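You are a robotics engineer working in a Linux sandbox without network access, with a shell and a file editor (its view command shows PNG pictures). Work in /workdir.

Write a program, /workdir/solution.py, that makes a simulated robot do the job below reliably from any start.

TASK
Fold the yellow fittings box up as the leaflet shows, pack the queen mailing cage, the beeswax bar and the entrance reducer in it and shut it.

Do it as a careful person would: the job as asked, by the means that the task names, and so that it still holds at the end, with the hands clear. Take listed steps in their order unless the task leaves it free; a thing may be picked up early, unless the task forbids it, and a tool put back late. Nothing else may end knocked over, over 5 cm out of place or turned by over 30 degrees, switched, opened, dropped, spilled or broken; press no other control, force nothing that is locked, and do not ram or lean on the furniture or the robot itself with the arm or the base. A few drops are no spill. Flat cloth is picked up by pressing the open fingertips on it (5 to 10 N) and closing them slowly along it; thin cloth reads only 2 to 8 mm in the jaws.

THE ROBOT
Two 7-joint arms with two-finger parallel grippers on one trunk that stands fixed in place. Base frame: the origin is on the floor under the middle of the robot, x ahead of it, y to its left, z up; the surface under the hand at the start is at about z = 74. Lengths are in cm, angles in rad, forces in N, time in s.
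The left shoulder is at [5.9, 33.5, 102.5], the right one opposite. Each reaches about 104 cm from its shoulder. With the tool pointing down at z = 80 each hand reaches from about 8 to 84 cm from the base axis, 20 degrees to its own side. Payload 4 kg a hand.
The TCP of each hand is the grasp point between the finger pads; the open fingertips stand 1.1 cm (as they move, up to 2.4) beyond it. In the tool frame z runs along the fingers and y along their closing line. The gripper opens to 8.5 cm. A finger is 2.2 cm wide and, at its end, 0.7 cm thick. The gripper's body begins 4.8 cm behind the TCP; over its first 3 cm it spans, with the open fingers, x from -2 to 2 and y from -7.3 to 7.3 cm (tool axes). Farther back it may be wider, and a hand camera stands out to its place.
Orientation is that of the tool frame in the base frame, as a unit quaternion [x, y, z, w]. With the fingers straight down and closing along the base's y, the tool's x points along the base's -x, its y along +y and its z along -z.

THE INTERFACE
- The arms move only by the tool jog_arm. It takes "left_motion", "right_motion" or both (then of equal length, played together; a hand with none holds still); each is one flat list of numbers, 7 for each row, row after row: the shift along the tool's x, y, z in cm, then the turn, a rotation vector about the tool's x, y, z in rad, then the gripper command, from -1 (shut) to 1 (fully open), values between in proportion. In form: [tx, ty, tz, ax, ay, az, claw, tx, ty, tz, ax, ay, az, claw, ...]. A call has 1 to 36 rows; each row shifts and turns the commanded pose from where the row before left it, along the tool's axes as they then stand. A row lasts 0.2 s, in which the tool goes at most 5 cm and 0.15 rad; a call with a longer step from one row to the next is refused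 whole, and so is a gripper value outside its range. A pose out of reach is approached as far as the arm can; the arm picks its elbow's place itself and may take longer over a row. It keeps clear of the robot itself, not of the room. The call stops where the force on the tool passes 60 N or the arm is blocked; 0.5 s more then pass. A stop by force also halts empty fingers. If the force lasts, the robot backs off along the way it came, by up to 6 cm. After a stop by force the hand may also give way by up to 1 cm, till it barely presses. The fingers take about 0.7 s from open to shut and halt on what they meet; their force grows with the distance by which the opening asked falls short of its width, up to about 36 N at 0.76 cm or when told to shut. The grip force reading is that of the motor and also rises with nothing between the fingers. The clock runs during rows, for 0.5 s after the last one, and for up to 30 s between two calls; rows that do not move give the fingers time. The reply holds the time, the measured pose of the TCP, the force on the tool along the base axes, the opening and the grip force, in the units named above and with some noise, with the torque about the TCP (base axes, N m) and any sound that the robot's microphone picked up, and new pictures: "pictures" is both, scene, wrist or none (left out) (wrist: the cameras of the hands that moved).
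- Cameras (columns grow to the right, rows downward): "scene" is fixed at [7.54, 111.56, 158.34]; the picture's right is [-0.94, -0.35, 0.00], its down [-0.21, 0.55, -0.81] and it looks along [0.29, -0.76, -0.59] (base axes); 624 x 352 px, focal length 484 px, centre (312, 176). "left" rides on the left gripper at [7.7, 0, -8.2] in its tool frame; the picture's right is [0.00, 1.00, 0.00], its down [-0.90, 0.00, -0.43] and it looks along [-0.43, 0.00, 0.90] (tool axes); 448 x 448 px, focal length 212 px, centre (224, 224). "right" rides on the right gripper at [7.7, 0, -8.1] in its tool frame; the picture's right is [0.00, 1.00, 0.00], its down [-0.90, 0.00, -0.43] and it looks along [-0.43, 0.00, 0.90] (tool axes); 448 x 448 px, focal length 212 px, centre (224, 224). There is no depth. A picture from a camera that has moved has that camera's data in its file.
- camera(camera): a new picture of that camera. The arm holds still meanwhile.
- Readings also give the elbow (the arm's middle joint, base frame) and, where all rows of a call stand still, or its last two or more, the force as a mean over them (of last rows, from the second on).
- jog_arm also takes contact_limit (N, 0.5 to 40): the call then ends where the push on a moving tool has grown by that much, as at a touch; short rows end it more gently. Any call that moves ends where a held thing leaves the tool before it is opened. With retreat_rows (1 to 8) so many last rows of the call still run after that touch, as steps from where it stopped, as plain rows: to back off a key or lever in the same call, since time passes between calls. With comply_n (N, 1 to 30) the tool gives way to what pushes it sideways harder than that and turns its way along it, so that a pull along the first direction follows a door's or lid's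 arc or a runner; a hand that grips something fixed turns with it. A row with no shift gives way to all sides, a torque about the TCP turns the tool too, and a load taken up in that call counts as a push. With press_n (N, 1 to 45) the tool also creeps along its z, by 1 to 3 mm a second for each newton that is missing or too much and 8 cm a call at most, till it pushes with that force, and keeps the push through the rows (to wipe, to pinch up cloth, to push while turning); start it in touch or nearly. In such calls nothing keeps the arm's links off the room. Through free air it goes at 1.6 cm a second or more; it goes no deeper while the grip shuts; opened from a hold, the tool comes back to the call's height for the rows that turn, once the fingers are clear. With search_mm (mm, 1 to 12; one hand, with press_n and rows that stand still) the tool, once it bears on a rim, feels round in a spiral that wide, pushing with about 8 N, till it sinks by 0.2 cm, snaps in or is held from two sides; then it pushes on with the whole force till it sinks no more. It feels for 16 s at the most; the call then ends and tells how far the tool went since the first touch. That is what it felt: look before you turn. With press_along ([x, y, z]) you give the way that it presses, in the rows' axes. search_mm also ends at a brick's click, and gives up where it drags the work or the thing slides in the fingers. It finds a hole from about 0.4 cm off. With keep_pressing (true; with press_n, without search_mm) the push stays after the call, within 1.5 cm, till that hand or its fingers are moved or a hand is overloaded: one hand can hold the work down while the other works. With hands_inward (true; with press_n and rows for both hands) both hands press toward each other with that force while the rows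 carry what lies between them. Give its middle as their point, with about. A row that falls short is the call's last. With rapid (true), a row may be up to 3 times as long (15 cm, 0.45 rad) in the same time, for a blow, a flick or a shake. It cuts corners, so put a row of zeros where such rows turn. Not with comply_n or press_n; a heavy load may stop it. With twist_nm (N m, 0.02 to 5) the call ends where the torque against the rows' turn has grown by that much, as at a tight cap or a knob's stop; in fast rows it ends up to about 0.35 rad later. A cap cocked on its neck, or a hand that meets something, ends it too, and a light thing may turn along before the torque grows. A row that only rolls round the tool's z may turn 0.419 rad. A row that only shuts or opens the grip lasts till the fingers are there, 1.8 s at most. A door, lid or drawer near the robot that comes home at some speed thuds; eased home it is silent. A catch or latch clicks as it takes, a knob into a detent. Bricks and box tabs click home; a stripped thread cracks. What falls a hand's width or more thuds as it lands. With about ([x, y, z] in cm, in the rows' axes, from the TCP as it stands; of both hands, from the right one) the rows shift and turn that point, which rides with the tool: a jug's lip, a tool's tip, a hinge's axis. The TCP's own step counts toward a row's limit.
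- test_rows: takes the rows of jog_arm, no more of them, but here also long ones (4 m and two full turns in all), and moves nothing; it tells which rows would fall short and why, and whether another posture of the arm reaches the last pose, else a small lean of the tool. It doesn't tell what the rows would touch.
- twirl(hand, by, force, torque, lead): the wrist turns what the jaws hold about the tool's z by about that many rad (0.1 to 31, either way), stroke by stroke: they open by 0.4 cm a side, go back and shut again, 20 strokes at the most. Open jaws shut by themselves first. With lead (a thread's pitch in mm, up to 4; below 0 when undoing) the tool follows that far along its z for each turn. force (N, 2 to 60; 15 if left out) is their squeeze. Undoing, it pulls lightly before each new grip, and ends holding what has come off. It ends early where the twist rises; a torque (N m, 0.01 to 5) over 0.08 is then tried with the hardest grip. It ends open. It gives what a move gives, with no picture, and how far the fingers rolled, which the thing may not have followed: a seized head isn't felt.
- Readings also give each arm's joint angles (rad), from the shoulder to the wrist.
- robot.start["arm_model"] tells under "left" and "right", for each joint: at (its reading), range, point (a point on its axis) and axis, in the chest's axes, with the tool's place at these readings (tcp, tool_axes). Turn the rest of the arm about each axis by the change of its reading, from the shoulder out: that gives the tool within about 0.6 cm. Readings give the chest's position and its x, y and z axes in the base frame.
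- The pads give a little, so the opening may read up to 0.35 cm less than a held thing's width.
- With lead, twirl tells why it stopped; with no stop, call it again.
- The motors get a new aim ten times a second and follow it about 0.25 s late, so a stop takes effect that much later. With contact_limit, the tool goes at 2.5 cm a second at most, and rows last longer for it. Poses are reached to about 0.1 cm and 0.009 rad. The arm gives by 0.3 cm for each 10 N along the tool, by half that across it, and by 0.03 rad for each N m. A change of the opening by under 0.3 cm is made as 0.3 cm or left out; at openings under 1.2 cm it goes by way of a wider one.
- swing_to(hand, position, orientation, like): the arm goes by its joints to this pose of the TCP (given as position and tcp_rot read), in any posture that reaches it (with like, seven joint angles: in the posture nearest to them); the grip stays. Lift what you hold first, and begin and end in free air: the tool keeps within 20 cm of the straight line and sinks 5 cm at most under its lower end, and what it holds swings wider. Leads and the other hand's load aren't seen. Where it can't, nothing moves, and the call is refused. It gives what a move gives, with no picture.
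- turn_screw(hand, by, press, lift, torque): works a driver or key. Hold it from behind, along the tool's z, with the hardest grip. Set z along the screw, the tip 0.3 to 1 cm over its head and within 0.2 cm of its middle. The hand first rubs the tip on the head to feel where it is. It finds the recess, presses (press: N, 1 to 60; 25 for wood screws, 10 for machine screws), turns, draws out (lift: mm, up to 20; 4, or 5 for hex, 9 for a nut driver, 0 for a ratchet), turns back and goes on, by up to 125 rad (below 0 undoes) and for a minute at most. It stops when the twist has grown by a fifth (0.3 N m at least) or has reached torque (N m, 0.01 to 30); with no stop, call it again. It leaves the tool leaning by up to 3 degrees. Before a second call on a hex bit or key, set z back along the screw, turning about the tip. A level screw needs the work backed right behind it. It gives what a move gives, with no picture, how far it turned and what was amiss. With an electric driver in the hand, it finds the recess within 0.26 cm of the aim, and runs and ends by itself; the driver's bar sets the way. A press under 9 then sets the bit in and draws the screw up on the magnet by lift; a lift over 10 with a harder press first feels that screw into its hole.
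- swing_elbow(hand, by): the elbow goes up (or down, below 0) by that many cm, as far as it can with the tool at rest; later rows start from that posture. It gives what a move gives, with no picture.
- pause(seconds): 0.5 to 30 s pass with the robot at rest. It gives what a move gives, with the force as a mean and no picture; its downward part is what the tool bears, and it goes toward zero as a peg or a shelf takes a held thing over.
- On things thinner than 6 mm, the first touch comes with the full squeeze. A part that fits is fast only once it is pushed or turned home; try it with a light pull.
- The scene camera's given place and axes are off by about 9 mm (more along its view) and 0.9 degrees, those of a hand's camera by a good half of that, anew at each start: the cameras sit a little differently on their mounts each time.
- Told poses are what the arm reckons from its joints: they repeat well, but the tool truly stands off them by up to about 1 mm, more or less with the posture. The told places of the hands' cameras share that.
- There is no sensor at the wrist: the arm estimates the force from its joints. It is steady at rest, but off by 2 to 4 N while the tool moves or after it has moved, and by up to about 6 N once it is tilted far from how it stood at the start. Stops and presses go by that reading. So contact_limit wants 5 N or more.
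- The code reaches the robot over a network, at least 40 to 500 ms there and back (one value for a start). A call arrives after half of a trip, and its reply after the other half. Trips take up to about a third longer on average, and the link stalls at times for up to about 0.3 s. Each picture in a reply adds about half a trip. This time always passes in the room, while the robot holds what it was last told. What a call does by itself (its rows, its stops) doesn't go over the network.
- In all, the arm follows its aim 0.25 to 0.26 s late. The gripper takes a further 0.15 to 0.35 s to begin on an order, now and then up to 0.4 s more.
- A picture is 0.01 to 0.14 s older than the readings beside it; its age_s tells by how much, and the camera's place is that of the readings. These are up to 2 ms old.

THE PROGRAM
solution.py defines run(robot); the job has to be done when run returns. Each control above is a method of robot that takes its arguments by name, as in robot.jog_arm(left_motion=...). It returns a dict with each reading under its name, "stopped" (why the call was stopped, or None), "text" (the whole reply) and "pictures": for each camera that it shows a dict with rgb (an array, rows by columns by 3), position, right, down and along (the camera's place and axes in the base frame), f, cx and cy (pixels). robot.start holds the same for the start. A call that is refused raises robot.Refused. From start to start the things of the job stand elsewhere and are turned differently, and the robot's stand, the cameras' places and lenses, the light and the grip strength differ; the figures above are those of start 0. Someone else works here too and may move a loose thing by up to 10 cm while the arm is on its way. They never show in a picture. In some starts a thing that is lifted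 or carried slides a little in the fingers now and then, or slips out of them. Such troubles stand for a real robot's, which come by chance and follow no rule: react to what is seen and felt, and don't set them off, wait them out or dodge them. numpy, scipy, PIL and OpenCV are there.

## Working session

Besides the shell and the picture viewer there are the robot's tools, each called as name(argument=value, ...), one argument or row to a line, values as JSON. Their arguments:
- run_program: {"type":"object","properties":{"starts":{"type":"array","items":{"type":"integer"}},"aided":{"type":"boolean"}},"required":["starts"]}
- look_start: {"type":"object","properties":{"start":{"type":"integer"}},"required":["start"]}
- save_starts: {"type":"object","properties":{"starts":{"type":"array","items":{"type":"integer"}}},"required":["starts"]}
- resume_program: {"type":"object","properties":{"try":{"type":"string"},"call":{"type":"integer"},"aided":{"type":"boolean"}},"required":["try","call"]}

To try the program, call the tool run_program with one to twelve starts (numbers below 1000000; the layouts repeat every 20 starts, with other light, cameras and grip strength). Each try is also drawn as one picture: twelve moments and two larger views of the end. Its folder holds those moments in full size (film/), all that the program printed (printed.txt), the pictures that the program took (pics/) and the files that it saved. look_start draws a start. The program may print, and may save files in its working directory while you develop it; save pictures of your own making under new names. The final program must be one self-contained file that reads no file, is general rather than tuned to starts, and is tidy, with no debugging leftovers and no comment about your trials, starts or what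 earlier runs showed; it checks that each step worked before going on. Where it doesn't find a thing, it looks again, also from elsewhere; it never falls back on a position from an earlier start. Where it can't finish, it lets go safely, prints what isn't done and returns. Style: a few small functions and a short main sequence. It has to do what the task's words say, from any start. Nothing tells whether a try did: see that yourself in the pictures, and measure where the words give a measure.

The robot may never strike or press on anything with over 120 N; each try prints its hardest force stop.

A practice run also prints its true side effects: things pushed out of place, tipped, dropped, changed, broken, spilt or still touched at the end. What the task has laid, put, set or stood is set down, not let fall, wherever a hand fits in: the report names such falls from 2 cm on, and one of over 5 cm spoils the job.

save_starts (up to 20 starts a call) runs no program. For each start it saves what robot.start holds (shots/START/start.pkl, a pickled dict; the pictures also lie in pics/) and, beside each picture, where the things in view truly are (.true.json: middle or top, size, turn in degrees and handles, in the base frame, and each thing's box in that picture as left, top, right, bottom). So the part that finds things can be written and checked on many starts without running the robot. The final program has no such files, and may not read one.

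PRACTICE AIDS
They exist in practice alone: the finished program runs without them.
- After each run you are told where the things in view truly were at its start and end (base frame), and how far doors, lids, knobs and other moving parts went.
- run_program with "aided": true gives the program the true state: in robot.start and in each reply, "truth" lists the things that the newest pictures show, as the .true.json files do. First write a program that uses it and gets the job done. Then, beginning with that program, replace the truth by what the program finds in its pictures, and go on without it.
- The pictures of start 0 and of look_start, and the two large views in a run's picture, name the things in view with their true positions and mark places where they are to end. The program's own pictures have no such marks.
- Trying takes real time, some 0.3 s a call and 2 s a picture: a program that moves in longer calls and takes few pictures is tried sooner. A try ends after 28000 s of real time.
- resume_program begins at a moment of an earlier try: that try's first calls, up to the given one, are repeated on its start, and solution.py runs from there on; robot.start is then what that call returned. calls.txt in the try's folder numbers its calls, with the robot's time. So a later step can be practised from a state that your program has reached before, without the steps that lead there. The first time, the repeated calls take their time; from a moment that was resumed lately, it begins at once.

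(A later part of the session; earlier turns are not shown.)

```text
truly, parts that move: yellow fittings box back wall turns from 90 (shut) to 0 (open) degrees: -0 at the start, -0.1 to 0.3 on the way, 0.1 at the end; yellow fittings box right back ear turns from 90 (shut) to 0 (open) degrees: 0 at the start, -70.9 to 0.1 on the way, -33.2 at the end; yellow fittings box lid turns from 90 (shut) to 0 (open) degrees: 0 at the start, -0.3 to 0.1 on the way, -0.1 at the end; yellow fittings box right lid wing turns from 90 (shut) to 0 (open) degrees: 0 at the start, 0 to 0.5 on the way, 0.3 at the end; yellow fittings box right side turns from 90 (shut) to 0 (open) degrees: 0 at the start, 0 to 158.8 on the way, 81.5 at the end; yellow fittings box left back ear turns from 90 (shut) to 0 (open) degrees: 0 at the start, -73.8 to 0.1 on the way, -35.3 at the end; yellow fittings box left lid wing turns from 90 (shut) to 0 (open) degrees: 0 at the start, 0 to 0.3 on the way, 0.2 at the end; yellow fittings box lid flap turns from 90 (shut) to 0 (open) degrees: 0 at the start, 0 to 1 on the way, 0.8 at the end
fold_front: stopped in row 17 (right hand): the arm was blocked (upper arm on something outside); the commanded pose is now the measured one
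letting go: stopped in row 6 (right hand): the arm was blocked (upper arm on something outside); the commanded pose is now the measured one
fold_front: stopped in row 17 (right hand): the arm was blocked (upper arm on something outside); the commanded pose is now the measured one
letting go: stopped in row 6 (right hand): the arm was blocked; the commanded pose is now the measured one
fold_front: stopped in row 17 (right hand): the arm was blocked; the commanded pose is now the measured one
letting go: stopped in row 6 (right hand): the arm was blocked (upper arm on something outside); the commanded pose is now the measured one
fold_front: stopped in row 17 (right hand): the arm was blocked (upper arm on something outside); the commanded pose is now the measured one
letting go: stopped in row 6 (right hand): the arm was blocked (upper arm on something outside); the commanded pose is now the measured one
letting go: stopped in row 9 (right hand): the arm was blocked (upper arm on something outside); the commanded pose is now the measured one

start 423: the program ran to its end; ended at 1708 s after 825 calls; force stops 0; side effects: none; picture: runs/072_start423/film.png
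truly, at the start (base frame, cm): yellow fittings box middle [58.8, 3.2, 74.2], turned 1.0 degrees; queen mailing cage middle [43.7, -24.8, 75.0], turned -91.0 degrees; yellow fittings box inside top [58.8, 3.4, 74.3], turned 1.0 degrees; beeswax bar middle [51.6, -24.8, 74.9], turned 68.0 degrees; entrance reducer middle [63.5, -13.3, 75.2], turned -106.0 degrees; yellow fittings box left side middle [47.7, 3.0, 74.2], turned to -0.0 degrees (shut 90.0, open 0.0); yellow fittings box left back ear middle [47.5, 13.1, 74.2], turned to 0.0 degrees (shut 90.0, open 0.0); yellow fittings box back wall middle [58.6, 13.3, 74.1], turned to -0.0 degrees (shut 90.0, open 0.0); yellow fittings box left front ear middle [47.9, -7.2, 74.2], turned to -0.0 degrees (shut 90.0, open 0.0); yellow fittings box left lid wing middle [48.4, 23.0, 74.1], turned to 0.0 degrees (shut 90.0, open 0.0); yellow fittings box front wall middle [58.9, -6.9, 74.2], turned to -0.0 degrees (shut 90.0, open 0.0); yellow fittings box lid middle [58.4, 22.8, 74.1], turned to 0.0 degrees (shut 90.0, open 0.0); yellow fittings box wall top middle [59.0, -9.6, 74.1], turned to 0.0 degrees (shut 90.0, open 0.0); yellow fittings box inner wall middle [59.0, -12.3, 74.1], turned to 0.0 degrees (shut 90.0, open 0.0); yellow fittings box right side middle [69.8, 3.4, 74.2], turned to 0.0 degrees (shut 90.0, open 0.0); yellow fittings box right back ear middle [69.6, 13.4, 74.2], turned to 0.0 degrees (shut 90.0, open 0.0)
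truly, at the end (base frame, cm): yellow fittings box middle [43.5, 15.1, 74.1], turned -1.0 degrees; queen mailing cage middle [38.8, 1.3, 75.6], turned -135.0 degrees; yellow fittings box inside top [43.5, 15.3, 74.3], turned -1.0 degrees; beeswax bar middle [39.0, 15.4, 75.2], turned 89.0 degrees; entrance reducer middle [64.7, -28.0, 74.9], turned -10.0 degrees; yellow fittings box lid flap middle [43.8, 38.6, 86.9], turned to 51.1 degrees (shut 90.0, open 0.0); yellow fittings box wall top middle [43.4, 7.7, 79.0], turned to 90.2 degrees (shut 90.0, open 0.0); yellow fittings box right lid wing middle [52.0, 31.8, 82.3], turned to 89.1 degrees (shut 90.0, open 0.0); yellow fittings box lid middle [43.8, 32.8, 80.7], turned to 8.2 degrees (shut 90.0, open 0.0); yellow fittings box left front ear middle [37.7, 7.8, 76.6], turned to 89.6 degrees (shut 90.0, open 0.0); yellow fittings box front wall middle [43.4, 7.4, 76.6], turned to 89.4 degrees (shut 90.0, open 0.0); yellow fittings box inner wall middle [43.4, 8.1, 76.6], turned to 88.9 degrees (shut 90.0, open 0.0); yellow fittings box left lid wing middle [35.5, 32.0, 82.3], turned to 89.7 degrees (shut 90.0, open 0.0); yellow fittings box left side middle [34.8, 15.2, 76.6], turned to 89.4 degrees (shut 90.0, open 0.0); yellow fittings box back wall middle [43.7, 24.9, 75.3], turned to 28.2 degrees (shut 90.0, open 0.0); yellow fittings box right back ear middle [49.6, 22.5, 76.6], turned to 85.5 degrees (shut 90.0, open 0.0)
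truly, parts that move: yellow fittings box left side turns from 90 (shut) to 0 (open) degrees: -0 at the start, -0 to 159.7 on the way, 89.4 at the end; yellow fittings box left back ear turns from 90 (shut) to 0 (open) degrees: 0 at the start, -73.6 to 84 on the way, 83.8 at the end; yellow fittings box back wall turns from 90 (shut) to 0 (open) degrees: -0 at the start, -1.4 to 29.5 on the way, 28.2 at the end; yellow fittings box left front ear turns from 90 (shut) to 0 (open) degrees: -0 at the start, -73.6 to 105.8 on the way, 89.6 at the end; yellow fittings box left lid wing turns from 90 (shut) to 0 (open) degrees: 0 at the start, 0 to 111.2 on the way, 89.7 at the end; yellow fittings box front wall turns from 90 (shut) to 0 (open) degrees: -0 at the start, -0.1 to 92.4 on the way, 89.4 at the end; yellow fittings box lid turns from 90 (shut) to 0 (open) degrees: 0 at the start, -0.4 to 8.9 on the way, 8.2 at the end; yellow fittings box wall top turns from 90 (shut) to 0 (open) degrees: 0 at the start, 0 to 93.6 on the way, 90.2 at the end
pack: drop -7.4 7.0 0
pack: stopped in row 6 (right hand): the held thing left the tool; the commanded pose is now the measured one
pack: the thing is no longer where it was
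pack: the thing is no longer where it was
pack: the thing is not to be seen
pack: the thing is no longer where it was
pack: the thing is no longer where it was
pack: the thing is not to be seen
pack: the thing is no longer where it was
pack: the thing is no longer where it was
pack: the thing is not to be seen
pack: the thing is no longer where it was

start 424: the program ran to its end; ended at 1419 s after 703 calls; force stops 0; side effects: beeswax bar was let fall 5 cm into its place; picture: runs/072_start424/film.png
truly, at the start (base frame, cm): yellow fittings box middle [47.4, 15.6, 74.1], turned -6.0 degrees; queen mailing cage middle [33.2, -6.2, 75.0], turned -26.0 degrees; yellow fittings box inside top [47.5, 15.8, 74.3], turned -6.0 degrees; beeswax bar middle [46.7, -16.1, 74.9], turned -89.0 degrees; entrance reducer middle [60.6, -15.0, 74.9], turned -58.0 degrees; yellow fittings box back wall middle [48.4, 25.6, 74.1], turned to -0.0 degrees (shut 90.0, open 0.0); yellow fittings box lid middle [49.4, 35.1, 74.1], turned to 0.0 degrees (shut 90.0, open 0.0); yellow fittings box right back ear middle [59.4, 24.5, 74.1], turned to 0.0 degrees (shut 90.0, open 0.0); yellow fittings box left back ear middle [37.4, 26.7, 74.1], turned to 0.0 degrees (shut 90.0, open 0.0); yellow fittings box right side middle [58.5, 14.5, 74.1], turned to 0.0 degrees (shut 90.0, open 0.0); yellow fittings box left side middle [36.4, 16.7, 74.1], turned to 0.0 degrees (shut 90.0, open 0.0); yellow fittings box right lid wing middle [59.4, 34.5, 74.1], turned to 0.0 degrees (shut 90.0, open 0.0); yellow fittings box left lid wing middle [39.4, 36.4, 74.1], turned to 0.0 degrees (shut 90.0, open 0.0); fittings box leaflet middle [75.2, 34.6, 87.3], turned -77.0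 degrees; yellow fittings box front wall middle [46.5, 5.6, 74.1], turned to -0.0 degrees (shut 90.0, open 0.0); yellow fittings box inner wall middle [45.9, 0.2, 74.1], turned to 0.0 degrees (shut 90.0, open 0.0)
truly, at the end (base frame, cm): yellow fittings box inside top [43.9, 20.2, 74.3], turned -1.0 degrees; yellow fittings box wall top middle [43.8, 12.6, 78.9], turned to 90.8 degrees (shut 90.0, open 0.0); yellow fittings box front wall middle [43.8, 12.3, 76.6], turned to 89.4 degrees (shut 90.0, open 0.0); yellow fittings box inner wall middle [43.8, 13.0, 76.6], turned to 88.4 degrees (shut 90.0, open 0.0); yellow fittings box lid flap middle [43.8, 13.5, 76.7], turned to 86.0 degrees (shut 90.0, open 0.0); yellow fittings box lid middle [43.9, 20.7, 78.8], turned to 93.6 degrees (shut 90.0, open 0.0); yellow fittings box back wall middle [44.0, 27.8, 76.6], turned to 87.4 degrees (shut 90.0, open 0.0); yellow fittings box right lid wing middle [52.2, 20.4, 77.0], turned to 88.1 degrees (shut 90.0, open 0.0); yellow fittings box right side middle [52.6, 19.9, 76.6], turned to 89.4 degrees (shut 90.0, open 0.0); yellow fittings box left lid wing middle [35.6, 20.5, 77.0], turned to 88.2 degrees (shut 90.0, open 0.0); yellow fittings box left side middle [35.2, 20.1, 76.6], turned to 89.4 degrees (shut 90.0, open 0.0); fittings box leaflet middle [75.2, 34.6, 87.3], turned -77.0 degrees
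truly, parts that move: yellow fittings box back wall turns from 90 (shut) to 0 (open) degrees: -0 at the start, -1.4 to 90.5 on the way, 87.4 at the end; yellow fittings box lid turns from 90 (shut) to 0 (open) degrees: 0 at the start, -0.5 to 93.6 on the way, 93.6 at the end; yellow fittings box right back ear turns from 90 (shut) to 0 (open) degrees: 0 at the start, -73.1 to 90.1 on the way, 89.4 at the end; yellow fittings box left back ear turns from 90 (shut) to 0 (open) degrees: 0 at the start, -71.6 to 89.4 on the way, 89.4 at the end; yellow fittings box right side turns from 90 (shut) to 0 (open) degrees: 0 at the start, 0 to 159.7 on the way, 89.4 at the end; yellow fittings box left side turns from 90 (shut) to 0 (open) degrees: 0 at the start, 0 to 159.1 on the way, 89.4 at the end; yellow fittings box right lid wing turns from 90 (shut) to 0 (open) degrees: 0 at the start, 0 to 107.1 on the way, 88.1 at the end; yellow fittings box left lid wing turns from 90 (shut) to 0 (open) degrees: 0 at the start, 0 to 112.1 on the way, 88.2 at the end
pack: drop 0.2 3.1 0
pack: drop 0.2 5.2 0
pack: drop -3.3 7.0 0

start 425: the program ran to its end; ended at 1899 s after 823 calls; force stops 0; side effects: kit wax was dropped, not set down; beeswax bar was let fall 5 cm into its place; picture: runs/072_start425/film.png
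truly, at the start (base frame, cm): yellow fittings box middle [41.2, 17.0, 74.1], turned -27.0 degrees; queen mailing cage middle [58.0, -14.8, 75.0], turned -135.0 degrees; yellow fittings box inside top [41.3, 17.1, 74.3], turned -27.0 degrees; beeswax bar middle [31.7, -6.7, 74.9], turned -86.0 degrees; entrance reducer middle [46.2, -20.6, 74.9], turned -101.0 degrees; yellow fittings box back wall middle [45.8, 25.9, 74.1], turned to -0.0 degrees (shut 90.0, open 0.0); yellow fittings box right back ear middle [55.6, 20.9, 74.1], turned to 0.0 degrees (shut 90.0, open 0.0); yellow fittings box lid middle [50.1, 34.5, 74.1], turned to 0.0 degrees (shut 90.0, open 0.0); yellow fittings box right lid wing middle [59.2, 30.2, 74.1], turned to 0.0 degrees (shut 90.0, open 0.0); fittings box leaflet middle [70.2, 17.3, 87.3], turned -103.0 degrees; yellow fittings box right side middle [51.1, 11.9, 74.1], turned to 0.0 degrees (shut 90.0, open 0.0); yellow fittings box left back ear middle [35.9, 30.9, 74.1], turned to 0.0 degrees (shut 90.0, open 0.0); yellow fittings box left lid wing middle [41.3, 39.3, 74.1], turned to 0.0 degrees (shut 90.0, open 0.0); yellow fittings box left side middle [31.3, 22.0, 74.1], turned to 0.0 degrees (shut 90.0, open 0.0); yellow fittings box right front ear middle [46.4, 2.8, 74.1], turned to -0.0 degrees (shut 90.0, open 0.0); yellow fittings box lid flap middle [54.2, 42.6, 74.1], turned to 0.0 degrees (shut 90.0, open 0.0)
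truly, at the end (base frame, cm): yellow fittings box middle [39.6, 20.1, 74.1], turned 0.0 degrees; queen mailing cage middle [35.2, 20.4, 75.3], turned -90.0 degrees; yellow fittings box inside top [39.6, 20.3, 74.3], turned 0.0 degrees; beeswax bar middle [42.4, 17.7, 75.2], turned -90.0 degrees; entrance reducer middle [46.2, -20.6, 74.9], turned -101.0 degrees; yellow fittings box lid flap middle [39.8, 44.0, 86.4], turned to 50.3 degrees (shut 90.0, open 0.0); yellow fittings box right lid wing middle [48.0, 37.0, 82.2], turned to 89.2 degrees (shut 90.0, open 0.0); yellow fittings box lid middle [39.8, 37.9, 80.5], turned to 5.1 degrees (shut 90.0, open 0.0); yellow fittings box left lid wing middle [31.6, 37.2, 82.2], turned to 89.7 degrees (shut 90.0, open 0.0); yellow fittings box wall top middle [39.6, 12.7, 79.0], turned to 90.0 degrees (shut 90.0, open 0.0); yellow fittings box right side middle [48.3, 20.0, 76.6], turned to 89.4 degrees (shut 90.0, open 0.0); yellow fittings box front wall middle [39.6, 12.4, 76.6], turned to 89.4 degrees (shut 90.0, open 0.0); yellow fittings box inner wall middle [39.6, 13.1, 76.6], turned to 89.1 degrees (shut 90.0, open 0.0); yellow fittings box right back ear middle [45.7, 27.6, 76.6], turned to 85.4 degrees (shut 90.0, open 0.0); fittings box leaflet middle [70.2, 17.3, 87.3], turned -103.0 degrees; yellow fittings box back wall middle [39.7, 29.9, 75.3], turned to 28.9 degrees (shut 90.0, open 0.0)
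truly, parts that move: yellow fittings box back wall turns from 90 (shut) to 0 (open) degrees: -0 at the start, -1.4 to 30.5 on the way, 28.9 at the end; yellow fittings box right back ear turns from 90 (shut) to 0 (open) degrees: 0 at the start, -75.3 to 85.6 on the way, 85.4 at the end; yellow fittings box lid turns from 90 (shut) to 0 (open) degrees: 0 at the start, -0.4 to 5.4 on the way, 5.1 at the end; yellow fittings box right lid wing turns from 90 (shut) to 0 (open) degrees: 0 at the start, 0 to 107.8 on the way, 89.2 at the end; yellow fittings box right side turns from 90 (shut) to 0 (open) degrees: 0 at the start, 0 to 160.1 on the way, 89.4 at the end; yellow fittings box left back ear turns from 90 (shut) to 0 (open) degrees: 0 at the start, -73 to 84.1 on the way, 83.9 at the end; yellow fittings box left lid wing turns from 90 (shut) to 0 (open) degrees: 0 at the start, 0 to 112.7 on the way, 89.7 at the end; yellow fittings box left side turns from 90 (shut) to 0 (open) degrees: 0 at the start, 0 to 159.4 on the way, 89.4 at the end
pack: drop -11.7 7.0 0
pack: drop -3.8 7.0 1
pack: the thing is no longer where it was
pack: the thing is no longer where it was
pack: the thing is no longer where it was
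pack: the thing is not to be seen
pack: the thing is no longer where it was
pack: the thing is no longer where it was
pack: the thing is not to be seen

start 426: the program ran to its end; ended at 1831 s after 836 calls; force stops 0; side effects: kit wax was dropped, not set down; kit reducer was dropped, not set down; beeswax bar was let fall 6 cm into its place; entrance reducer was let fall 5 cm into its place; picture: runs/072_start426/film.png
truly, at the start (base frame, cm): yellow fittings box middle [42.0, 21.0, 74.1], turned 19.0 degrees; queen mailing cage middle [55.9, -5.0, 75.0], turned -53.0 degrees; yellow fittings box inside top [41.9, 21.2, 74.3], turned 19.0 degrees; beeswax bar middle [38.6, -7.6, 74.9], turned -87.0 degrees; entrance reducer middle [34.0, -19.5, 74.9], turned -14.0 degrees; yellow fittings box right back ear middle [49.3, 34.0, 74.1], turned to 0.0 degrees (shut 90.0, open 0.0); yellow fittings box back wall middle [38.8, 30.6, 74.1], turned to -0.0 degrees (shut 90.0, open 0.0); yellow fittings box right side middle [52.5, 24.6, 74.1], turned to 0.0 degrees (shut 90.0, open 0.0); yellow fittings box right lid wing middle [45.1, 43.1, 74.1], turned to 0.0 degrees (shut 90.0, open 0.0); yellow fittings box lid middle [35.7, 39.6, 74.1], turned to 0.0 degrees (shut 90.0, open 0.0); yellow fittings box right front ear middle [55.8, 14.8, 74.1], turned to -0.0 degrees (shut 90.0, open 0.0); yellow fittings box left back ear middle [28.3, 27.0, 74.1], turned to 0.0 degrees (shut 90.0, open 0.0); yellow fittings box front wall middle [45.2, 11.5, 74.1], turned to -0.0 degrees (shut 90.0, open 0.0); yellow fittings box left side middle [31.5, 17.5, 74.1], turned to 0.0 degrees (shut 90.0, open 0.0); yellow fittings box inner wall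 middle [47.0, 6.3, 74.1], turned to 0.0 degrees (shut 90.0, open 0.0); yellow fittings box wall top middle [46.1, 8.9, 74.1], turned to -0.0 degrees (shut 90.0, open 0.0)
truly, at the end (base frame, cm): yellow fittings box inside top [44.1, 20.3, 74.3], turned -1.0 degrees; yellow fittings box wall top middle [44.0, 12.8, 78.9], turned to 92.1 degrees (shut 90.0, open 0.0); yellow fittings box front wall middle [44.0, 12.4, 76.6], turned to 89.4 degrees (shut 90.0, open 0.0); yellow fittings box lid flap middle [44.0, 13.6, 76.4], turned to 84.6 degrees (shut 90.0, open 0.0); yellow fittings box back wall middle [44.2, 27.9, 76.6], turned to 87.5 degrees (shut 90.0, open 0.0); yellow fittings box lid middle [44.1, 20.8, 78.6], turned to 95.0 degrees (shut 90.0, open 0.0); yellow fittings box right side middle [52.7, 20.0, 76.6], turned to 89.7 degrees (shut 90.0, open 0.0); yellow fittings box right lid wing middle [52.3, 20.5, 76.8], turned to 87.9 degrees (shut 90.0, open 0.0); yellow fittings box left lid wing middle [35.8, 20.7, 76.8], turned to 87.9 degrees (shut 90.0, open 0.0); yellow fittings box left side middle [35.4, 20.2, 76.6], turned to 89.7 degrees (shut 90.0, open 0.0); fittings box leaflet middle [75.7, 13.1, 87.3], turned -94.0 degrees
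truly, parts that move: yellow fittings box right back ear turns from 90 (shut) to 0 (open) degrees: 0 at the start, -74.7 to 90.1 on the way, 89.4 at the end; yellow fittings box back wall turns from 90 (shut) to 0 (open) degrees: -0 at the start, -1.4 to 90.5 on the way, 87.5 at the end; yellow fittings box right side turns from 90 (shut) to 0 (open) degrees: 0 at the start, 0 to 160 on the way, 89.7 at the end; yellow fittings box right lid wing turns from 90 (shut) to 0 (open) degrees: 0 at the start, 0 to 110.7 on the way, 87.9 at the end; yellow fittings box lid turns from 90 (shut) to 0 (open) degrees: 0 at the start, -0.4 to 95 on the way, 95 at the end; yellow fittings box right front ear turns from 90 (shut) to 0 (open) degrees: -0 at the start, -74.7 to 106.8 on the way, 89.6 at the end; yellow fittings box left back ear turns from 90 (shut) to 0 (open) degrees: 0 at the start, -66.3 to 89.4 on the way, 89.4 at the end; yellow fittings box front wall turns from 90 (shut) to 0 (open) degrees: -0 at the start, -0.1 to 92.5 on the way, 89.4 at the end
pack: a finger came down on something beside the thing
pack: drop -4.0 7.0 0
pack: drop -2.7 7.0 1
pack: the thing is no longer where it was
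pack: the thing is no longer where it was
pack: the thing is not to be seen
pack: the thing is no longer where it was
pack: drop 0.2 6.5 0

start 427: the program ran to its end; ended at 1803 s after 886 calls; force stops 0; side effects: beeswax bar was let fall 4 cm into its place; picture: runs/072_start427/film.png
truly, at the start (base frame, cm): yellow fittings box middle [53.1, 13.3, 74.2], turned -5.0 degrees; queen mailing cage middle [64.1, -7.8, 75.0], turned 73.0 degrees; yellow fittings box inside top [53.1, 13.5, 74.3], turned -5.0 degrees; beeswax bar middle [47.5, -11.0, 74.9], turned 61.0 degrees; entrance reducer middle [56.1, -5.9, 75.2], turned 105.0 degrees; yellow fittings box back wall middle [53.9, 23.3, 74.1], turned to 0.0 degrees (shut 90.0, open 0.0); yellow fittings box left back ear middle [42.9, 24.2, 74.1], turned to 0.0 degrees (shut 90.0, open 0.0); yellow fittings box left side middle [42.0, 14.3, 74.2], turned to 0.0 degrees (shut 90.0, open 0.0); yellow fittings box right back ear middle [64.9, 22.3, 74.2], turned to 0.0 degrees (shut 90.0, open 0.0); yellow fittings box right side middle [64.1, 12.3, 74.2], turned to 0.0 degrees (shut 90.0, open 0.0); yellow fittings box lid middle [54.8, 32.9, 74.2], turned to 0.0 degrees (shut 90.0, open 0.0); yellow fittings box front wall middle [52.2, 3.3, 74.2], turned to -0.0 degrees (shut 90.0, open 0.0); yellow fittings box left lid wing middle [44.8, 34.0, 74.2], turned to 0.0 degrees (shut 90.0, open 0.0); yellow fittings box left front ear middle [41.2, 4.1, 74.2], turned to 0.0 degrees (shut 90.0, open 0.0); yellow fittings box wall top middle [51.9, 0.5, 74.2], turned to -0.0 degrees (shut 90.0, open 0.0); fittings box leaflet middle [77.3, 25.0, 87.3], turned -87.0 degrees
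truly, at the end (base frame, cm): yellow fittings box middle [43.9, 19.9, 74.1], turned -1.0 degrees; queen mailing cage middle [39.5, 20.5, 75.3], turned 89.0 degrees; yellow fittings box inside top [43.9, 20.1, 74.3], turned -1.0 degrees; beeswax bar middle [46.2, 19.8, 75.2], turned 90.0 degrees; entrance reducer middle [57.1, -16.1, 74.9], turned 169.0 degrees; yellow fittings box lid flap middle [44.3, 43.8, 86.4], turned to 49.9 degrees (shut 90.0, open 0.0); yellow fittings box wall top middle [43.8, 12.6, 79.0], turned to 90.2 degrees (shut 90.0, open 0.0); yellow fittings box right side middle [52.6, 19.8, 76.6], turned to 89.4 degrees (shut 90.0, open 0.0); yellow fittings box right lid wing middle [52.4, 36.8, 82.0], turned to 89.1 degrees (shut 90.0, open 0.0); yellow fittings box inner wall middle [43.8, 12.9, 76.6], turned to 88.9 degrees (shut 90.0, open 0.0); yellow fittings box lid middle [44.2, 37.8, 80.4], turned to 9.3 degrees (shut 90.0, open 0.0); yellow fittings box front wall middle [43.8, 12.2, 76.6], turned to 89.4 degrees (shut 90.0, open 0.0); yellow fittings box right back ear middle [50.0, 27.4, 76.6], turned to 85.4 degrees (shut 90.0, open 0.0); yellow fittings box left lid wing middle [35.9, 37.1, 82.0], turned to 89.7 degrees (shut 90.0, open 0.0); yellow fittings box left side middle [35.2, 20.1, 76.6], turned to 89.4 degrees (shut 90.0, open 0.0); yellow fittings box left back ear middle [38.0, 27.6, 76.6], turned to 83.7 degrees (shut 90.0, open 0.0)
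truly, parts that move: yellow fittings box back wall turns from 90 (shut) to 0 (open) degrees: 0 at the start, -1.5 to 27.4 on the way, 25.8 at the end; yellow fittings box left back ear turns from 90 (shut) to 0 (open) degrees: 0 at the start, -73.5 to 83.9 on the way, 83.7 at the end; yellow fittings box left side turns from 90 (shut) to 0 (open) degrees: 0 at the start, 0 to 159.6 on the way, 89.4 at the end; yellow fittings box right back ear turns from 90 (shut) to 0 (open) degrees: 0 at the start, -71.4 to 85.6 on the way, 85.4 at the end; yellow fittings box right side turns from 90 (shut) to 0 (open) degrees: 0 at the start, 0 to 159 on the way, 89.4 at the end; yellow fittings box lid turns from 90 (shut) to 0 (open) degrees: 0 at the start, -0.5 to 11.6 on the way, 9.3 at the end; yellow fittings box front wall turns from 90 (shut) to 0 (open) degrees: -0 at the start, -0.1 to 92.5 on the way, 89.4 at the end; yellow fittings box left lid wing turns from 90 (shut) to 0 (open) degrees: 0 at the start, 0 to 111.5 on the way, 89.7 at the end
pack: drop -11.2 7.0 0
pack: drop 0.2 4.4 0
pack: the thing is no longer where it was
pack: the thing is no longer where it was
pack: the thing is not to be seen
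pack: the thing is no longer where it was
pack: the thing is no longer where it was
pack: the thing is not to be seen
pack: the thing is no longer where it was

start 428: the program ran to its end; ended at 1632 s after 767 calls; force stops 0; side effects: none; picture: runs/072_start428/film.png
truly, at the start (base frame, cm): yellow fittings box middle [42.4, 7.5, 74.1], turned 27.0 degrees; queen mailing cage middle [48.3, -14.5, 75.0], turned -174.0 degrees; yellow fittings box inside top [42.3, 7.7, 74.3], turned 27.0 degrees; beeswax bar middle [34.0, -30.7, 74.9], turned -173.0 degrees; entrance reducer middle [49.4, -23.6, 74.9], turned 65.0 degrees; yellow fittings box right side middle [52.2, 12.5, 74.1], turned to 0.0 degrees (shut 90.0, open 0.0); yellow fittings box right front ear middle [56.9, 3.4, 74.1], turned to -0.0 degrees (shut 90.0, open 0.0); yellow fittings box right back ear middle [47.7, 21.4, 74.1], turned to 0.0 degrees (shut 90.0, open 0.0); fittings box leaflet middle [74.3, 22.2, 87.3], turned -92.0 degrees; yellow fittings box front wall middle [46.9, -1.5, 74.1], turned to -0.0 degrees (shut 90.0, open 0.0); yellow fittings box wall top middle [48.2, -3.9, 74.1], turned to -0.0 degrees (shut 90.0, open 0.0); yellow fittings box back wall middle [37.8, 16.5, 74.1], turned to -0.0 degrees (shut 90.0, open 0.0); yellow fittings box inner wall middle [49.4, -6.3, 74.1], turned to 0.0 degrees (shut 90.0, open 0.0); yellow fittings box right lid wing middle [42.3, 29.8, 74.1], turned to 0.0 degrees (shut 90.0, open 0.0); yellow fittings box left side middle [32.5, 2.5, 74.1], turned to 0.0 degrees (shut 90.0, open 0.0); yellow fittings box left front ear middle [37.2, -6.6, 74.1], turned to -0.0 degrees (shut 90.0, open 0.0)
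truly, at the end (base frame, cm): yellow fittings box inside top [44.2, 15.3, 74.3], turned 0.0 degrees; yellow fittings box wall top middle [44.2, 7.8, 79.0], turned to 90.5 degrees (shut 90.0, open 0.0); yellow fittings box front wall middle [44.2, 7.5, 76.6], turned to 89.4 degrees (shut 90.0, open 0.0); yellow fittings box inner wall middle [44.2, 8.2, 76.6], turned to 88.7 degrees (shut 90.0, open 0.0); yellow fittings box lid flap middle [44.2, 8.6, 76.6], turned to 85.6 degrees (shut 90.0, open 0.0); yellow fittings box lid middle [44.2, 15.9, 78.8], turned to 94.1 degrees (shut 90.0, open 0.0); yellow fittings box back wall middle [44.2, 22.9, 76.6], turned to 87.4 degrees (shut 90.0, open 0.0); yellow fittings box right side middle [52.9, 15.1, 76.6], turned to 89.5 degrees (shut 90.0, open 0.0); yellow fittings box left lid wing middle [35.9, 15.6, 76.9], turned to 88.1 degrees (shut 90.0, open 0.0); yellow fittings box left side middle [35.5, 15.2, 76.6], turned to 89.5 degrees (shut 90.0, open 0.0); fittings box leaflet middle [74.3, 22.2, 87.3], turned -92.0 degrees; slotted separator middle [49.0, 73.5, 78.7], turned -90.0 degrees; follower board middle [54.0, 73.5, 81.7], turned -90.0 degrees; board rack middle [51.5, 73.5, 76.1], turned -90.0 degrees
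truly, parts that move: yellow fittings box right side turns from 90 (shut) to 0 (open) degrees: 0 at the start, 0 to 159.8 on the way, 89.5 at the end; yellow fittings box right front ear turns from 90 (shut) to 0 (open) degrees: -0 at the start, -73.7 to 107.4 on the way, 89.6 at the end; yellow fittings box right back ear turns from 90 (shut) to 0 (open) degrees: 0 at the start, -73.7 to 90 on the way, 89.4 at the end; yellow fittings box front wall turns from 90 (shut) to 0 (open) degrees: -0 at the start, -0.1 to 92.5 on the way, 89.4 at the end; yellow fittings box wall top turns from 90 (shut) to 0 (open) degrees: -0 at the start, -0 to 93.8 on the way, 90.5 at the end; yellow fittings box back wall turns from 90 (shut) to 0 (open) degrees: -0 at the start, -1.6 to 90.5 on the way, 87.4 at the end; yellow fittings box inner wall turns from 90 (shut) to 0 (open) degrees: 0 at the start, -1.2 to 119.2 on the way, 88.7 at the end; yellow fittings box right lid wing turns from 90 (shut) to 0 (open) degrees: 0 at the start, 0 to 110.4 on the way, 88.1 at the end
pack: drop -10.5 7.0 0
pack: drop -5.1 7.0 0
pack: the thing is not between the fingers
pack: drop -7.7 7.0 0

start 429: the program ran to its end; ended at 1606 s after 759 calls; force stops 0; side effects: none; picture: runs/072_start429/film.png
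truly, at the start (base frame, cm): yellow fittings box middle [43.6, 21.7, 74.1], turned 22.0 degrees; queen mailing cage middle [43.6, -13.6, 75.0], turned -152.0 degrees; yellow fittings box inside top [43.5, 21.8, 74.3], turned 22.0 degrees; beeswax bar middle [66.3, -9.4, 74.9], turned 4.0 degrees; entrance reducer middle [41.2, -2.9, 74.9], turned -18.0 degrees; yellow fittings box right side middle [53.8, 25.9, 74.1], turned to 0.0 degrees (shut 90.0, open 0.0); yellow fittings box inner wall middle [49.5, 7.3, 74.1], turned to -0.0 degrees (shut 90.0, open 0.0); yellow fittings box right back ear middle [50.0, 35.1, 74.1], turned to 0.0 degrees (shut 90.0, open 0.0); yellow fittings box back wall middle [39.8, 31.0, 74.1], turned to -0.0 degrees (shut 90.0, open 0.0); yellow fittings box front wall middle [47.5, 12.3, 74.1], turned to -0.0 degrees (shut 90.0, open 0.0); yellow fittings box right front ear middle [57.7, 16.4, 74.1], turned to -0.0 degrees (shut 90.0, open 0.0); yellow fittings box wall top middle [48.5, 9.8, 74.1], turned to -0.0 degrees (shut 90.0, open 0.0); yellow fittings box left side middle [33.4, 17.4, 74.1], turned to 0.0 degrees (shut 90.0, open 0.0); yellow fittings box left front ear middle [37.3, 8.0, 74.1], turned to -0.0 degrees (shut 90.0, open 0.0); yellow fittings box left back ear middle [29.6, 26.7, 74.1], turned to 0.0 degrees (shut 90.0, open 0.0); yellow fittings box lid middle [36.1, 39.8, 74.1], turned to -0.0 degrees (shut 90.0, open 0.0)
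truly, at the end (base frame, cm): yellow fittings box inside top [44.0, 20.1, 74.3], turned 0.0 degrees; yellow fittings box wall top middle [44.0, 12.6, 79.0], turned to 88.5 degrees (shut 90.0, open 0.0); yellow fittings box front wall middle [44.0, 12.3, 76.6], turned to 89.4 degrees (shut 90.0, open 0.0); yellow fittings box inner wall middle [44.0, 13.0, 76.6], turned to 90.6 degrees (shut 90.0, open 0.0); yellow fittings box lid flap middle [44.0, 13.4, 76.5], turned to 85.2 degrees (shut 90.0, open 0.0); yellow fittings box lid middle [44.0, 20.7, 78.7], turned to 94.5 degrees (shut 90.0, open 0.0); yellow fittings box back wall middle [44.0, 27.7, 76.6], turned to 87.5 degrees (shut 90.0, open 0.0); yellow fittings box right lid wing middle [52.2, 20.4, 76.9], turned to 88.3 degrees (shut 90.0, open 0.0); yellow fittings box right side middle [52.6, 20.0, 76.6], turned to 89.5 degrees (shut 90.0, open 0.0); yellow fittings box left lid wing middle [35.7, 20.4, 76.9], turned to 88.4 degrees (shut 90.0, open 0.0); yellow fittings box left side middle [35.3, 19.9, 76.6], turned to 89.5 degrees (shut 90.0, open 0.0); fittings box leaflet middle [78.3, 39.7, 87.3], turned -74.0 degrees
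truly, parts that move: yellow fittings box right side turns from 90 (shut) to 0 (open) degrees: 0 at the start, 0 to 160 on the way, 89.5 at the end; yellow fittings box inner wall turns from 90 (shut) to 0 (open) degrees: -0 at the start, -1.6 to 119.9 on the way, 90.6 at the end; yellow fittings box right back ear turns from 90 (shut) to 0 (open) degrees: 0 at the start, -74.2 to 90 on the way, 89.5 at the end; yellow fittings box back wall turns from 90 (shut) to 0 (open) degrees: -0 at the start, -1.2 to 90.5 on the way, 87.5 at the end; yellow fittings box front wall turns from 90 (shut) to 0 (open) degrees: -0 at the start, -0.1 to 92.3 on the way, 89.4 at the end; yellow fittings box right front ear turns from 90 (shut) to 0 (open) degrees: -0 at the start, -74.3 to 105.3 on the way, 89.6 at the end; yellow fittings box wall top turns from 90 (shut) to 0 (open) degrees: -0 at the start, -0 to 92.1 on the way, 88.5 at the end; yellow fittings box left side turns from 90 (shut) to 0 (open) degrees: 0 at the start, 0 to 159.1 on the way, 89.5 at the end
clear_away: the thing is not between the fingers
pack: drop 0.2 6.5 0
pack: drop 0.2 4.4 0
pack: the thing is no longer where it was
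pack: drop -6.8 7.0 0
```

```bash
cd /workdir; cat runs/072_start422/log.txt | cut -c1-200 | head -32; grep -n "" runs/072_start422/moves.txt | awk '$3=="r"' | tail -95 | head -42 | cut -d: -f2- | cut -c1-170
```

```text
   wide search [46.72 25.53 -9.78] q 0.45
0 find the blank: => False
   wide search [46.65 25.52 -9.73] q 0.64
6 find the blank:
   calib [47.08 25.63 -9.24] err [-0.02  0.05 -0.03] [-0.43 -0.04  2.2  -0.25  0.27  0.06] [0.97, 0.99, 0.8, 0.98]
   calib [47.01 25.49 -9.27] err [-0.09 -0.09 -0.06] [-0.09  0.22  0.51 -0.04  0.02  0.19] [0.95, 0.95, 0.94, 0.97]
8 survey the table:
   work [37. 20.  0.] [-0.08 -0.15  0.  ]
43 clear the blank's way: 3:q0.2b0.2 4:q0.2b0.0 => False
66 clear the blank's way: 5:q0.3b0.5 5:e0.1 6:b0.4 6:e0.1 7: 7:e0.1 8:q0.1b0.3 8:
75 slide the blank to the: [10.1  5.6 -9.4] [ 1.6  0.6 -4.2]
120 fold up the near side: NS=0/1(16 q0.92) NS=27/27(18 q0.91) NS=88(20 q0.92)
173 fold up the far side: FS=28/28(23 q0.72) FS=86/87(25 q0.91)
214 fold in the front ears: NFE=83/83(29 q0.93) FFE=79/80(29 q0.93)
   260 STOP stopped in row 17 (right hand): the arm was blocked (upper arm on something outside); the commanded pose is now the measured one
242 roll the front wall ov: => TROUBLE
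  !! fold_front: stopped in row 17 (right hand): the arm was blocked (upper arm on something outside); the commanded pose is now the measured one
   264 STOP stopped in row 6 (right hand): the arm was blocked (upper arm on something outside); the commanded pose is now the measured one
  !! letting go: stopped in row 6 (right hand): the arm was blocked (upper arm on something outside); the commanded pose is now the measured one
   290 STOP stopped in row 17 (right hand): the arm was blocked (upper arm on something outside); the commanded pose is now the measured one
272 roll the front wall ov: => TROUBLE
  !! fold_front: stopped in row 17 (right hand): the arm was blocked (upper arm on something outside); the commanded pose is now the measured one
   295 STOP stopped in row 6 (right hand): the arm was blocked; the commanded pose is now the measured one
  !! letting go: stopped in row 6 (right hand): the arm was blocked; the commanded pose is now the measured one
   321 STOP stopped in row 17 (right hand): the arm was blocked; the commanded pose is now the measured one
303 roll the front wall ov: => TROUBLE
  !! fold_front: stopped in row 17 (right hand): the arm was blocked; the commanded pose is now the measured one
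   326 STOP stopped in row 6 (right hand): the arm was blocked (upper arm on something outside); the commanded pose is now the measured one
  !! letting go: stopped in row 6 (right hand): the arm was blocked (upper arm on something outside); the commanded pose is now the measured one
   352 STOP stopped in row 17 (right hand): the arm was blocked (upper arm on something outside); the commanded pose is now the measured one
334 roll the front wall ov: => TROUBLE
  !! fold_front: stopped in row 17 (right hand): the arm was blocked (upper arm on something outside); the commanded pose is now the measured one
135 pry_up r tip [-14.22  -0.08   0.08] F [-10.  -1.  -0.] w 3.00  [20.6, -2.8, 127.91] [1.134, 0.925, -0.202, 1.386, 0.197, 0.857, 1.724]
136 pry_up r tip [-11.09  -0.1    3.75] F [ 1. -0. -0.] w 3.00  [21.6, -4.61, 129.29] [1.087, 0.883, -0.213, 1.333, 0.202, 0.944, 1.768]
137 pry_up r tip [-16.15  -0.15   5.26] F [ 2. -0. -1.] w 3.00  [18.79, -4.7, 130.89] [1.164, 0.833, -0.222, 1.389, 0.204, 0.941, 1.676]
138 rise r tip [-16.04  -0.12  10.96] F [ 1. -1.  0.] w 3.00  [17.89, -6.7, 133.11] [1.164, 0.757, -0.22, 1.328, 0.173, 1.073, 1.703]
139 travel r tip [-12.69  -0.15  11.01] F [ 1. -1.  0.] w 3.00  [19.7, -7.01, 132.61] [1.105, 0.777, -0.229, 1.288, 0.178, 1.094, 1.768]
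142 travel r tip [-15.59  -0.15  11.01] F [ 1. -1.  0.] w 3.00  [18.4, -6.9, 133.1] [1.145, 0.759, -0.23, 1.326, 0.182, 1.075, 1.716]
145 pry_up r tip [-15.67  -0.12   0.85] F [-1.  0.  1.] w 3.00  [19.5, -3.01, 128.8] [1.164, 0.899, -0.192, 1.41, 0.201, 0.85, 1.702]
146 touch r tip [-15.7   -0.1   -0.23] F [-0. -0.  0.] w 3.00  [19.61, -2.58, 128.21] [1.166, 0.916, -0.19, 1.415, 0.206, 0.827, 1.696]
147 pry_up r tip [-14.46  -0.11   0.12] F [-13.  -2.   2.] w 3.00  [20.89, -2.97, 127.91] [1.127, 0.925, -0.209, 1.386, 0.199, 0.859, 1.733]
148 pry_up r tip [-12.01  -0.1    4.21] F [-12.  -4.  10.] w 3.05  [21.49, -4.71, 129.5] [1.086, 0.878, -0.223, 1.332, 0.197, 0.96, 1.772]
149 pry_up r tip [-16.12  -0.14   5.3 ] F [-0.  0.  0.] w 3.00  [19.0, -4.8, 130.9] [1.157, 0.833, -0.223, 1.389, 0.208, 0.942, 1.681]
150 rise r tip [-16.18  -0.16  11.05] F [-0.  1. -0.] w 3.00  [17.98, -6.89, 133.21] [1.157, 0.754, -0.225, 1.335, 0.176, 1.07, 1.705]
151 travel r tip [-12.58  -0.12  10.9 ] F [-0.  1. -0.] w 3.00  [19.9, -7.01, 132.49] [1.098, 0.78, -0.23, 1.286, 0.182, 1.094, 1.766]
154 travel r tip [-16.1   -0.22  10.97] F [ 0.  1. -0.] w 3.00  [18.21, -6.99, 133.19] [1.152, 0.756, -0.234, 1.335, 0.187, 1.072, 1.698]
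157 get_under r tip [-16.14  -0.08   0.77] F [-1. -1.  0.] w 3.00  [19.31, -2.87, 128.7] [1.171, 0.899, -0.197, 1.415, 0.208, 0.846, 1.681]
158 fold_side r tip [-6.74 -0.09  2.79] F [-7. -4.  9.] w 3.05  [24.49, -4.8, 127.61] [1.007, 0.934, -0.229, 1.26, 0.22, 0.976, 1.843]
159 fold_side r tip [-6.46 -0.08  2.4 ] F [-9. -6. 14.] w 3.08  [24.7, -4.58, 127.29] [1.004, 0.942, -0.229, 1.253, 0.222, 0.974, 1.847]
160 fold_side r tip [-6.24 -0.07  2.09] F [-9. -7. 16.] w 3.08  [24.89, -4.6, 127.11] [1.002, 0.949, -0.229, 1.251, 0.225, 0.97, 1.848]
161 fold_side r tip [-5.95 -0.05  1.61] F [-7. -6. 13.] w 3.05  [17.68, -0.8, 126.9] [1.239, 0.948, 0.257, 1.26, -0.257, 0.97, 2.175]
162 fold_side r tip [-12.76  -0.06  10.94] F [ 0. -0.  0.] w 3.00  [12.3, -4.17, 132.51] [1.374, 0.773, 0.29, 1.297, -0.225, 1.107, 2.053]
168 rise r tip [-12.68  -0.05  22.09] F [ 1. -1. -0.] w 3.00  [11.79, -7.2, 135.2] [1.372, 0.675, 0.311, 1.107, -0.195, 1.389, 2.021]
169 travel r tip [  5.82 -14.08  22.04] F [ 1.  1. -0.] w 8.53  [20.2, -13.29, 136.81] [0.97, 0.611, 0.309, 1.267, -0.182, 1.292, 2.482]
171 travel r tip [  5.88 -14.04  21.94] F [-1. -1.  0.] w 8.53  [28.21, -20.4, 135.91] [0.539, 0.66, -0.494, 1.244, 0.307, 1.309, 2.124]
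177 travel r tip [-5.48 -0.17 11.01] F [ 1.  0. -0.] w 2.95  [26.28, -8.31, 129.9] [0.901, 0.869, -0.442, 1.159, 0.365, 1.189, 1.768]
180 pin r tip [-5.63 -0.14  1.54] F [-1. -1.  0.] w 2.95  [27.98, -5.92, 125.92] [0.906, 0.986, -0.41, 1.248, 0.414, 0.988, 1.73]
181 touch r tip [-5.67 -0.12  0.26] F [ 1. -1.  2.] w 2.95 touch [28.2, -5.51, 125.19] [0.908, 1.005, -0.407, 1.253, 0.421, 0.965, 1.723]
182 press r tip [-5.64 -0.04  0.21] F [ -3. -10.  31.] w 3.15  [28.2, -5.29, 125.08] [0.911, 1.009, -0.405, 1.248, 0.424, 0.967, 1.721]
206 rise r tip [-5.55 -0.32  4.94] F [ 0.  0. -0.] w 2.95 touch [27.7, -6.99, 127.48] [0.894, 0.941, -0.436, 1.229, 0.403, 1.052, 1.738]
207 rise r tip [-5.61 -0.21 11.03] F [-0.  0. -1.] w 2.95  [26.5, -8.43, 129.8] [0.895, 0.871, -0.459, 1.162, 0.382, 1.187, 1.754]
211 rise r tip [-5.57 -0.22 22.  ] F [0. 0. 1.] w 2.95  [24.71, -10.09, 132.4] [0.908, 0.787, -0.487, 0.958, 0.347, 1.463, 1.803]
212 travel r tip [  5.88 -14.14  22.01] F [-0. -1.  1.] w 8.53  [28.8, -20.58, 135.6] [0.524, 0.672, -0.529, 1.234, 0.326, 1.323, 2.107]
222 travel r tip [-12.93  -8.29  11.03] F [-0. -1.  0.] w 0.00  [21.89, -9.49, 133.5] [0.997, 0.747, -0.456, 1.435, 0.44, 1.197, 1.545]
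225 fold_ear r tip [ -5.64 -10.49   1.36] F [-0.  0. -0.] w 0.00  [28.1, -14.29, 133.0] [0.723, 0.766, -0.438, 1.836, 0.63, 0.492, 1.543]
226 fold_ear r tip [ -5.65 -10.41  11.03] F [-0.  0.  0.] w 0.00  [26.11, -19.6, 136.89] [0.616, 0.62, -0.602, 1.747, 0.501, 0.747, 1.662]
227 travel r tip [12.75 -8.15 10.96] F [ 0. -1.  0.] w 0.00  [36.01, -8.8, 119.39] [0.695, 1.166, -0.525, 0.529, 0.494, 1.691, 2.157]
230 fold_ear r tip [  5.36 -10.45   1.27] F [ 0.  0. -0.] w 0.00  [37.62, -19.41, 126.69] [0.424, 0.967, -0.62, 1.457, 0.478, 0.808, 1.983]
231 fold_ear r tip [  5.5  -10.38  11.01] F [-0.  1. -1.] w 0.00  [34.6, -21.5, 131.2] [0.403, 0.829, -0.674, 1.374, 0.384, 1.012, 2.03]
237 rise r tip [  5.48 -10.36  21.92] F [-0. -1. -0.] w 0.00  [31.62, -22.89, 134.3] [0.4, 0.723, -0.728, 1.196, 0.321, 1.279, 2.059]
238 travel r tip [  5.99 -14.19  22.04] F [-1.  1. -0.] w 8.53  [30.4, -21.7, 134.8] [0.459, 0.703, -0.668, 1.229, 0.421, 1.346, 2.047]
240 travel r tip [  5.97 -14.16  21.99] F [-0. -0.  0.] w 8.53  [25.4, -17.99, 136.69] [0.682, 0.625, -0.225, 1.241, 0.143, 1.288, 2.236]
249 travel r tip [ -0.01 -19.92  11.01] F [ 1. -1.  0.] w 3.00  [19.69, -15.91, 138.4] [0.922, 0.545, 0.157, 1.726, -0.099, 0.88, 0.808]
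251 travel r tip [ -0.03 -19.89  10.99] F [-1. -1. -1.] w 3.00  [26.7, -21.92, 137.4] [0.518, 0.599, -0.45, 1.707, 0.318, 0.915, 0.438]
```

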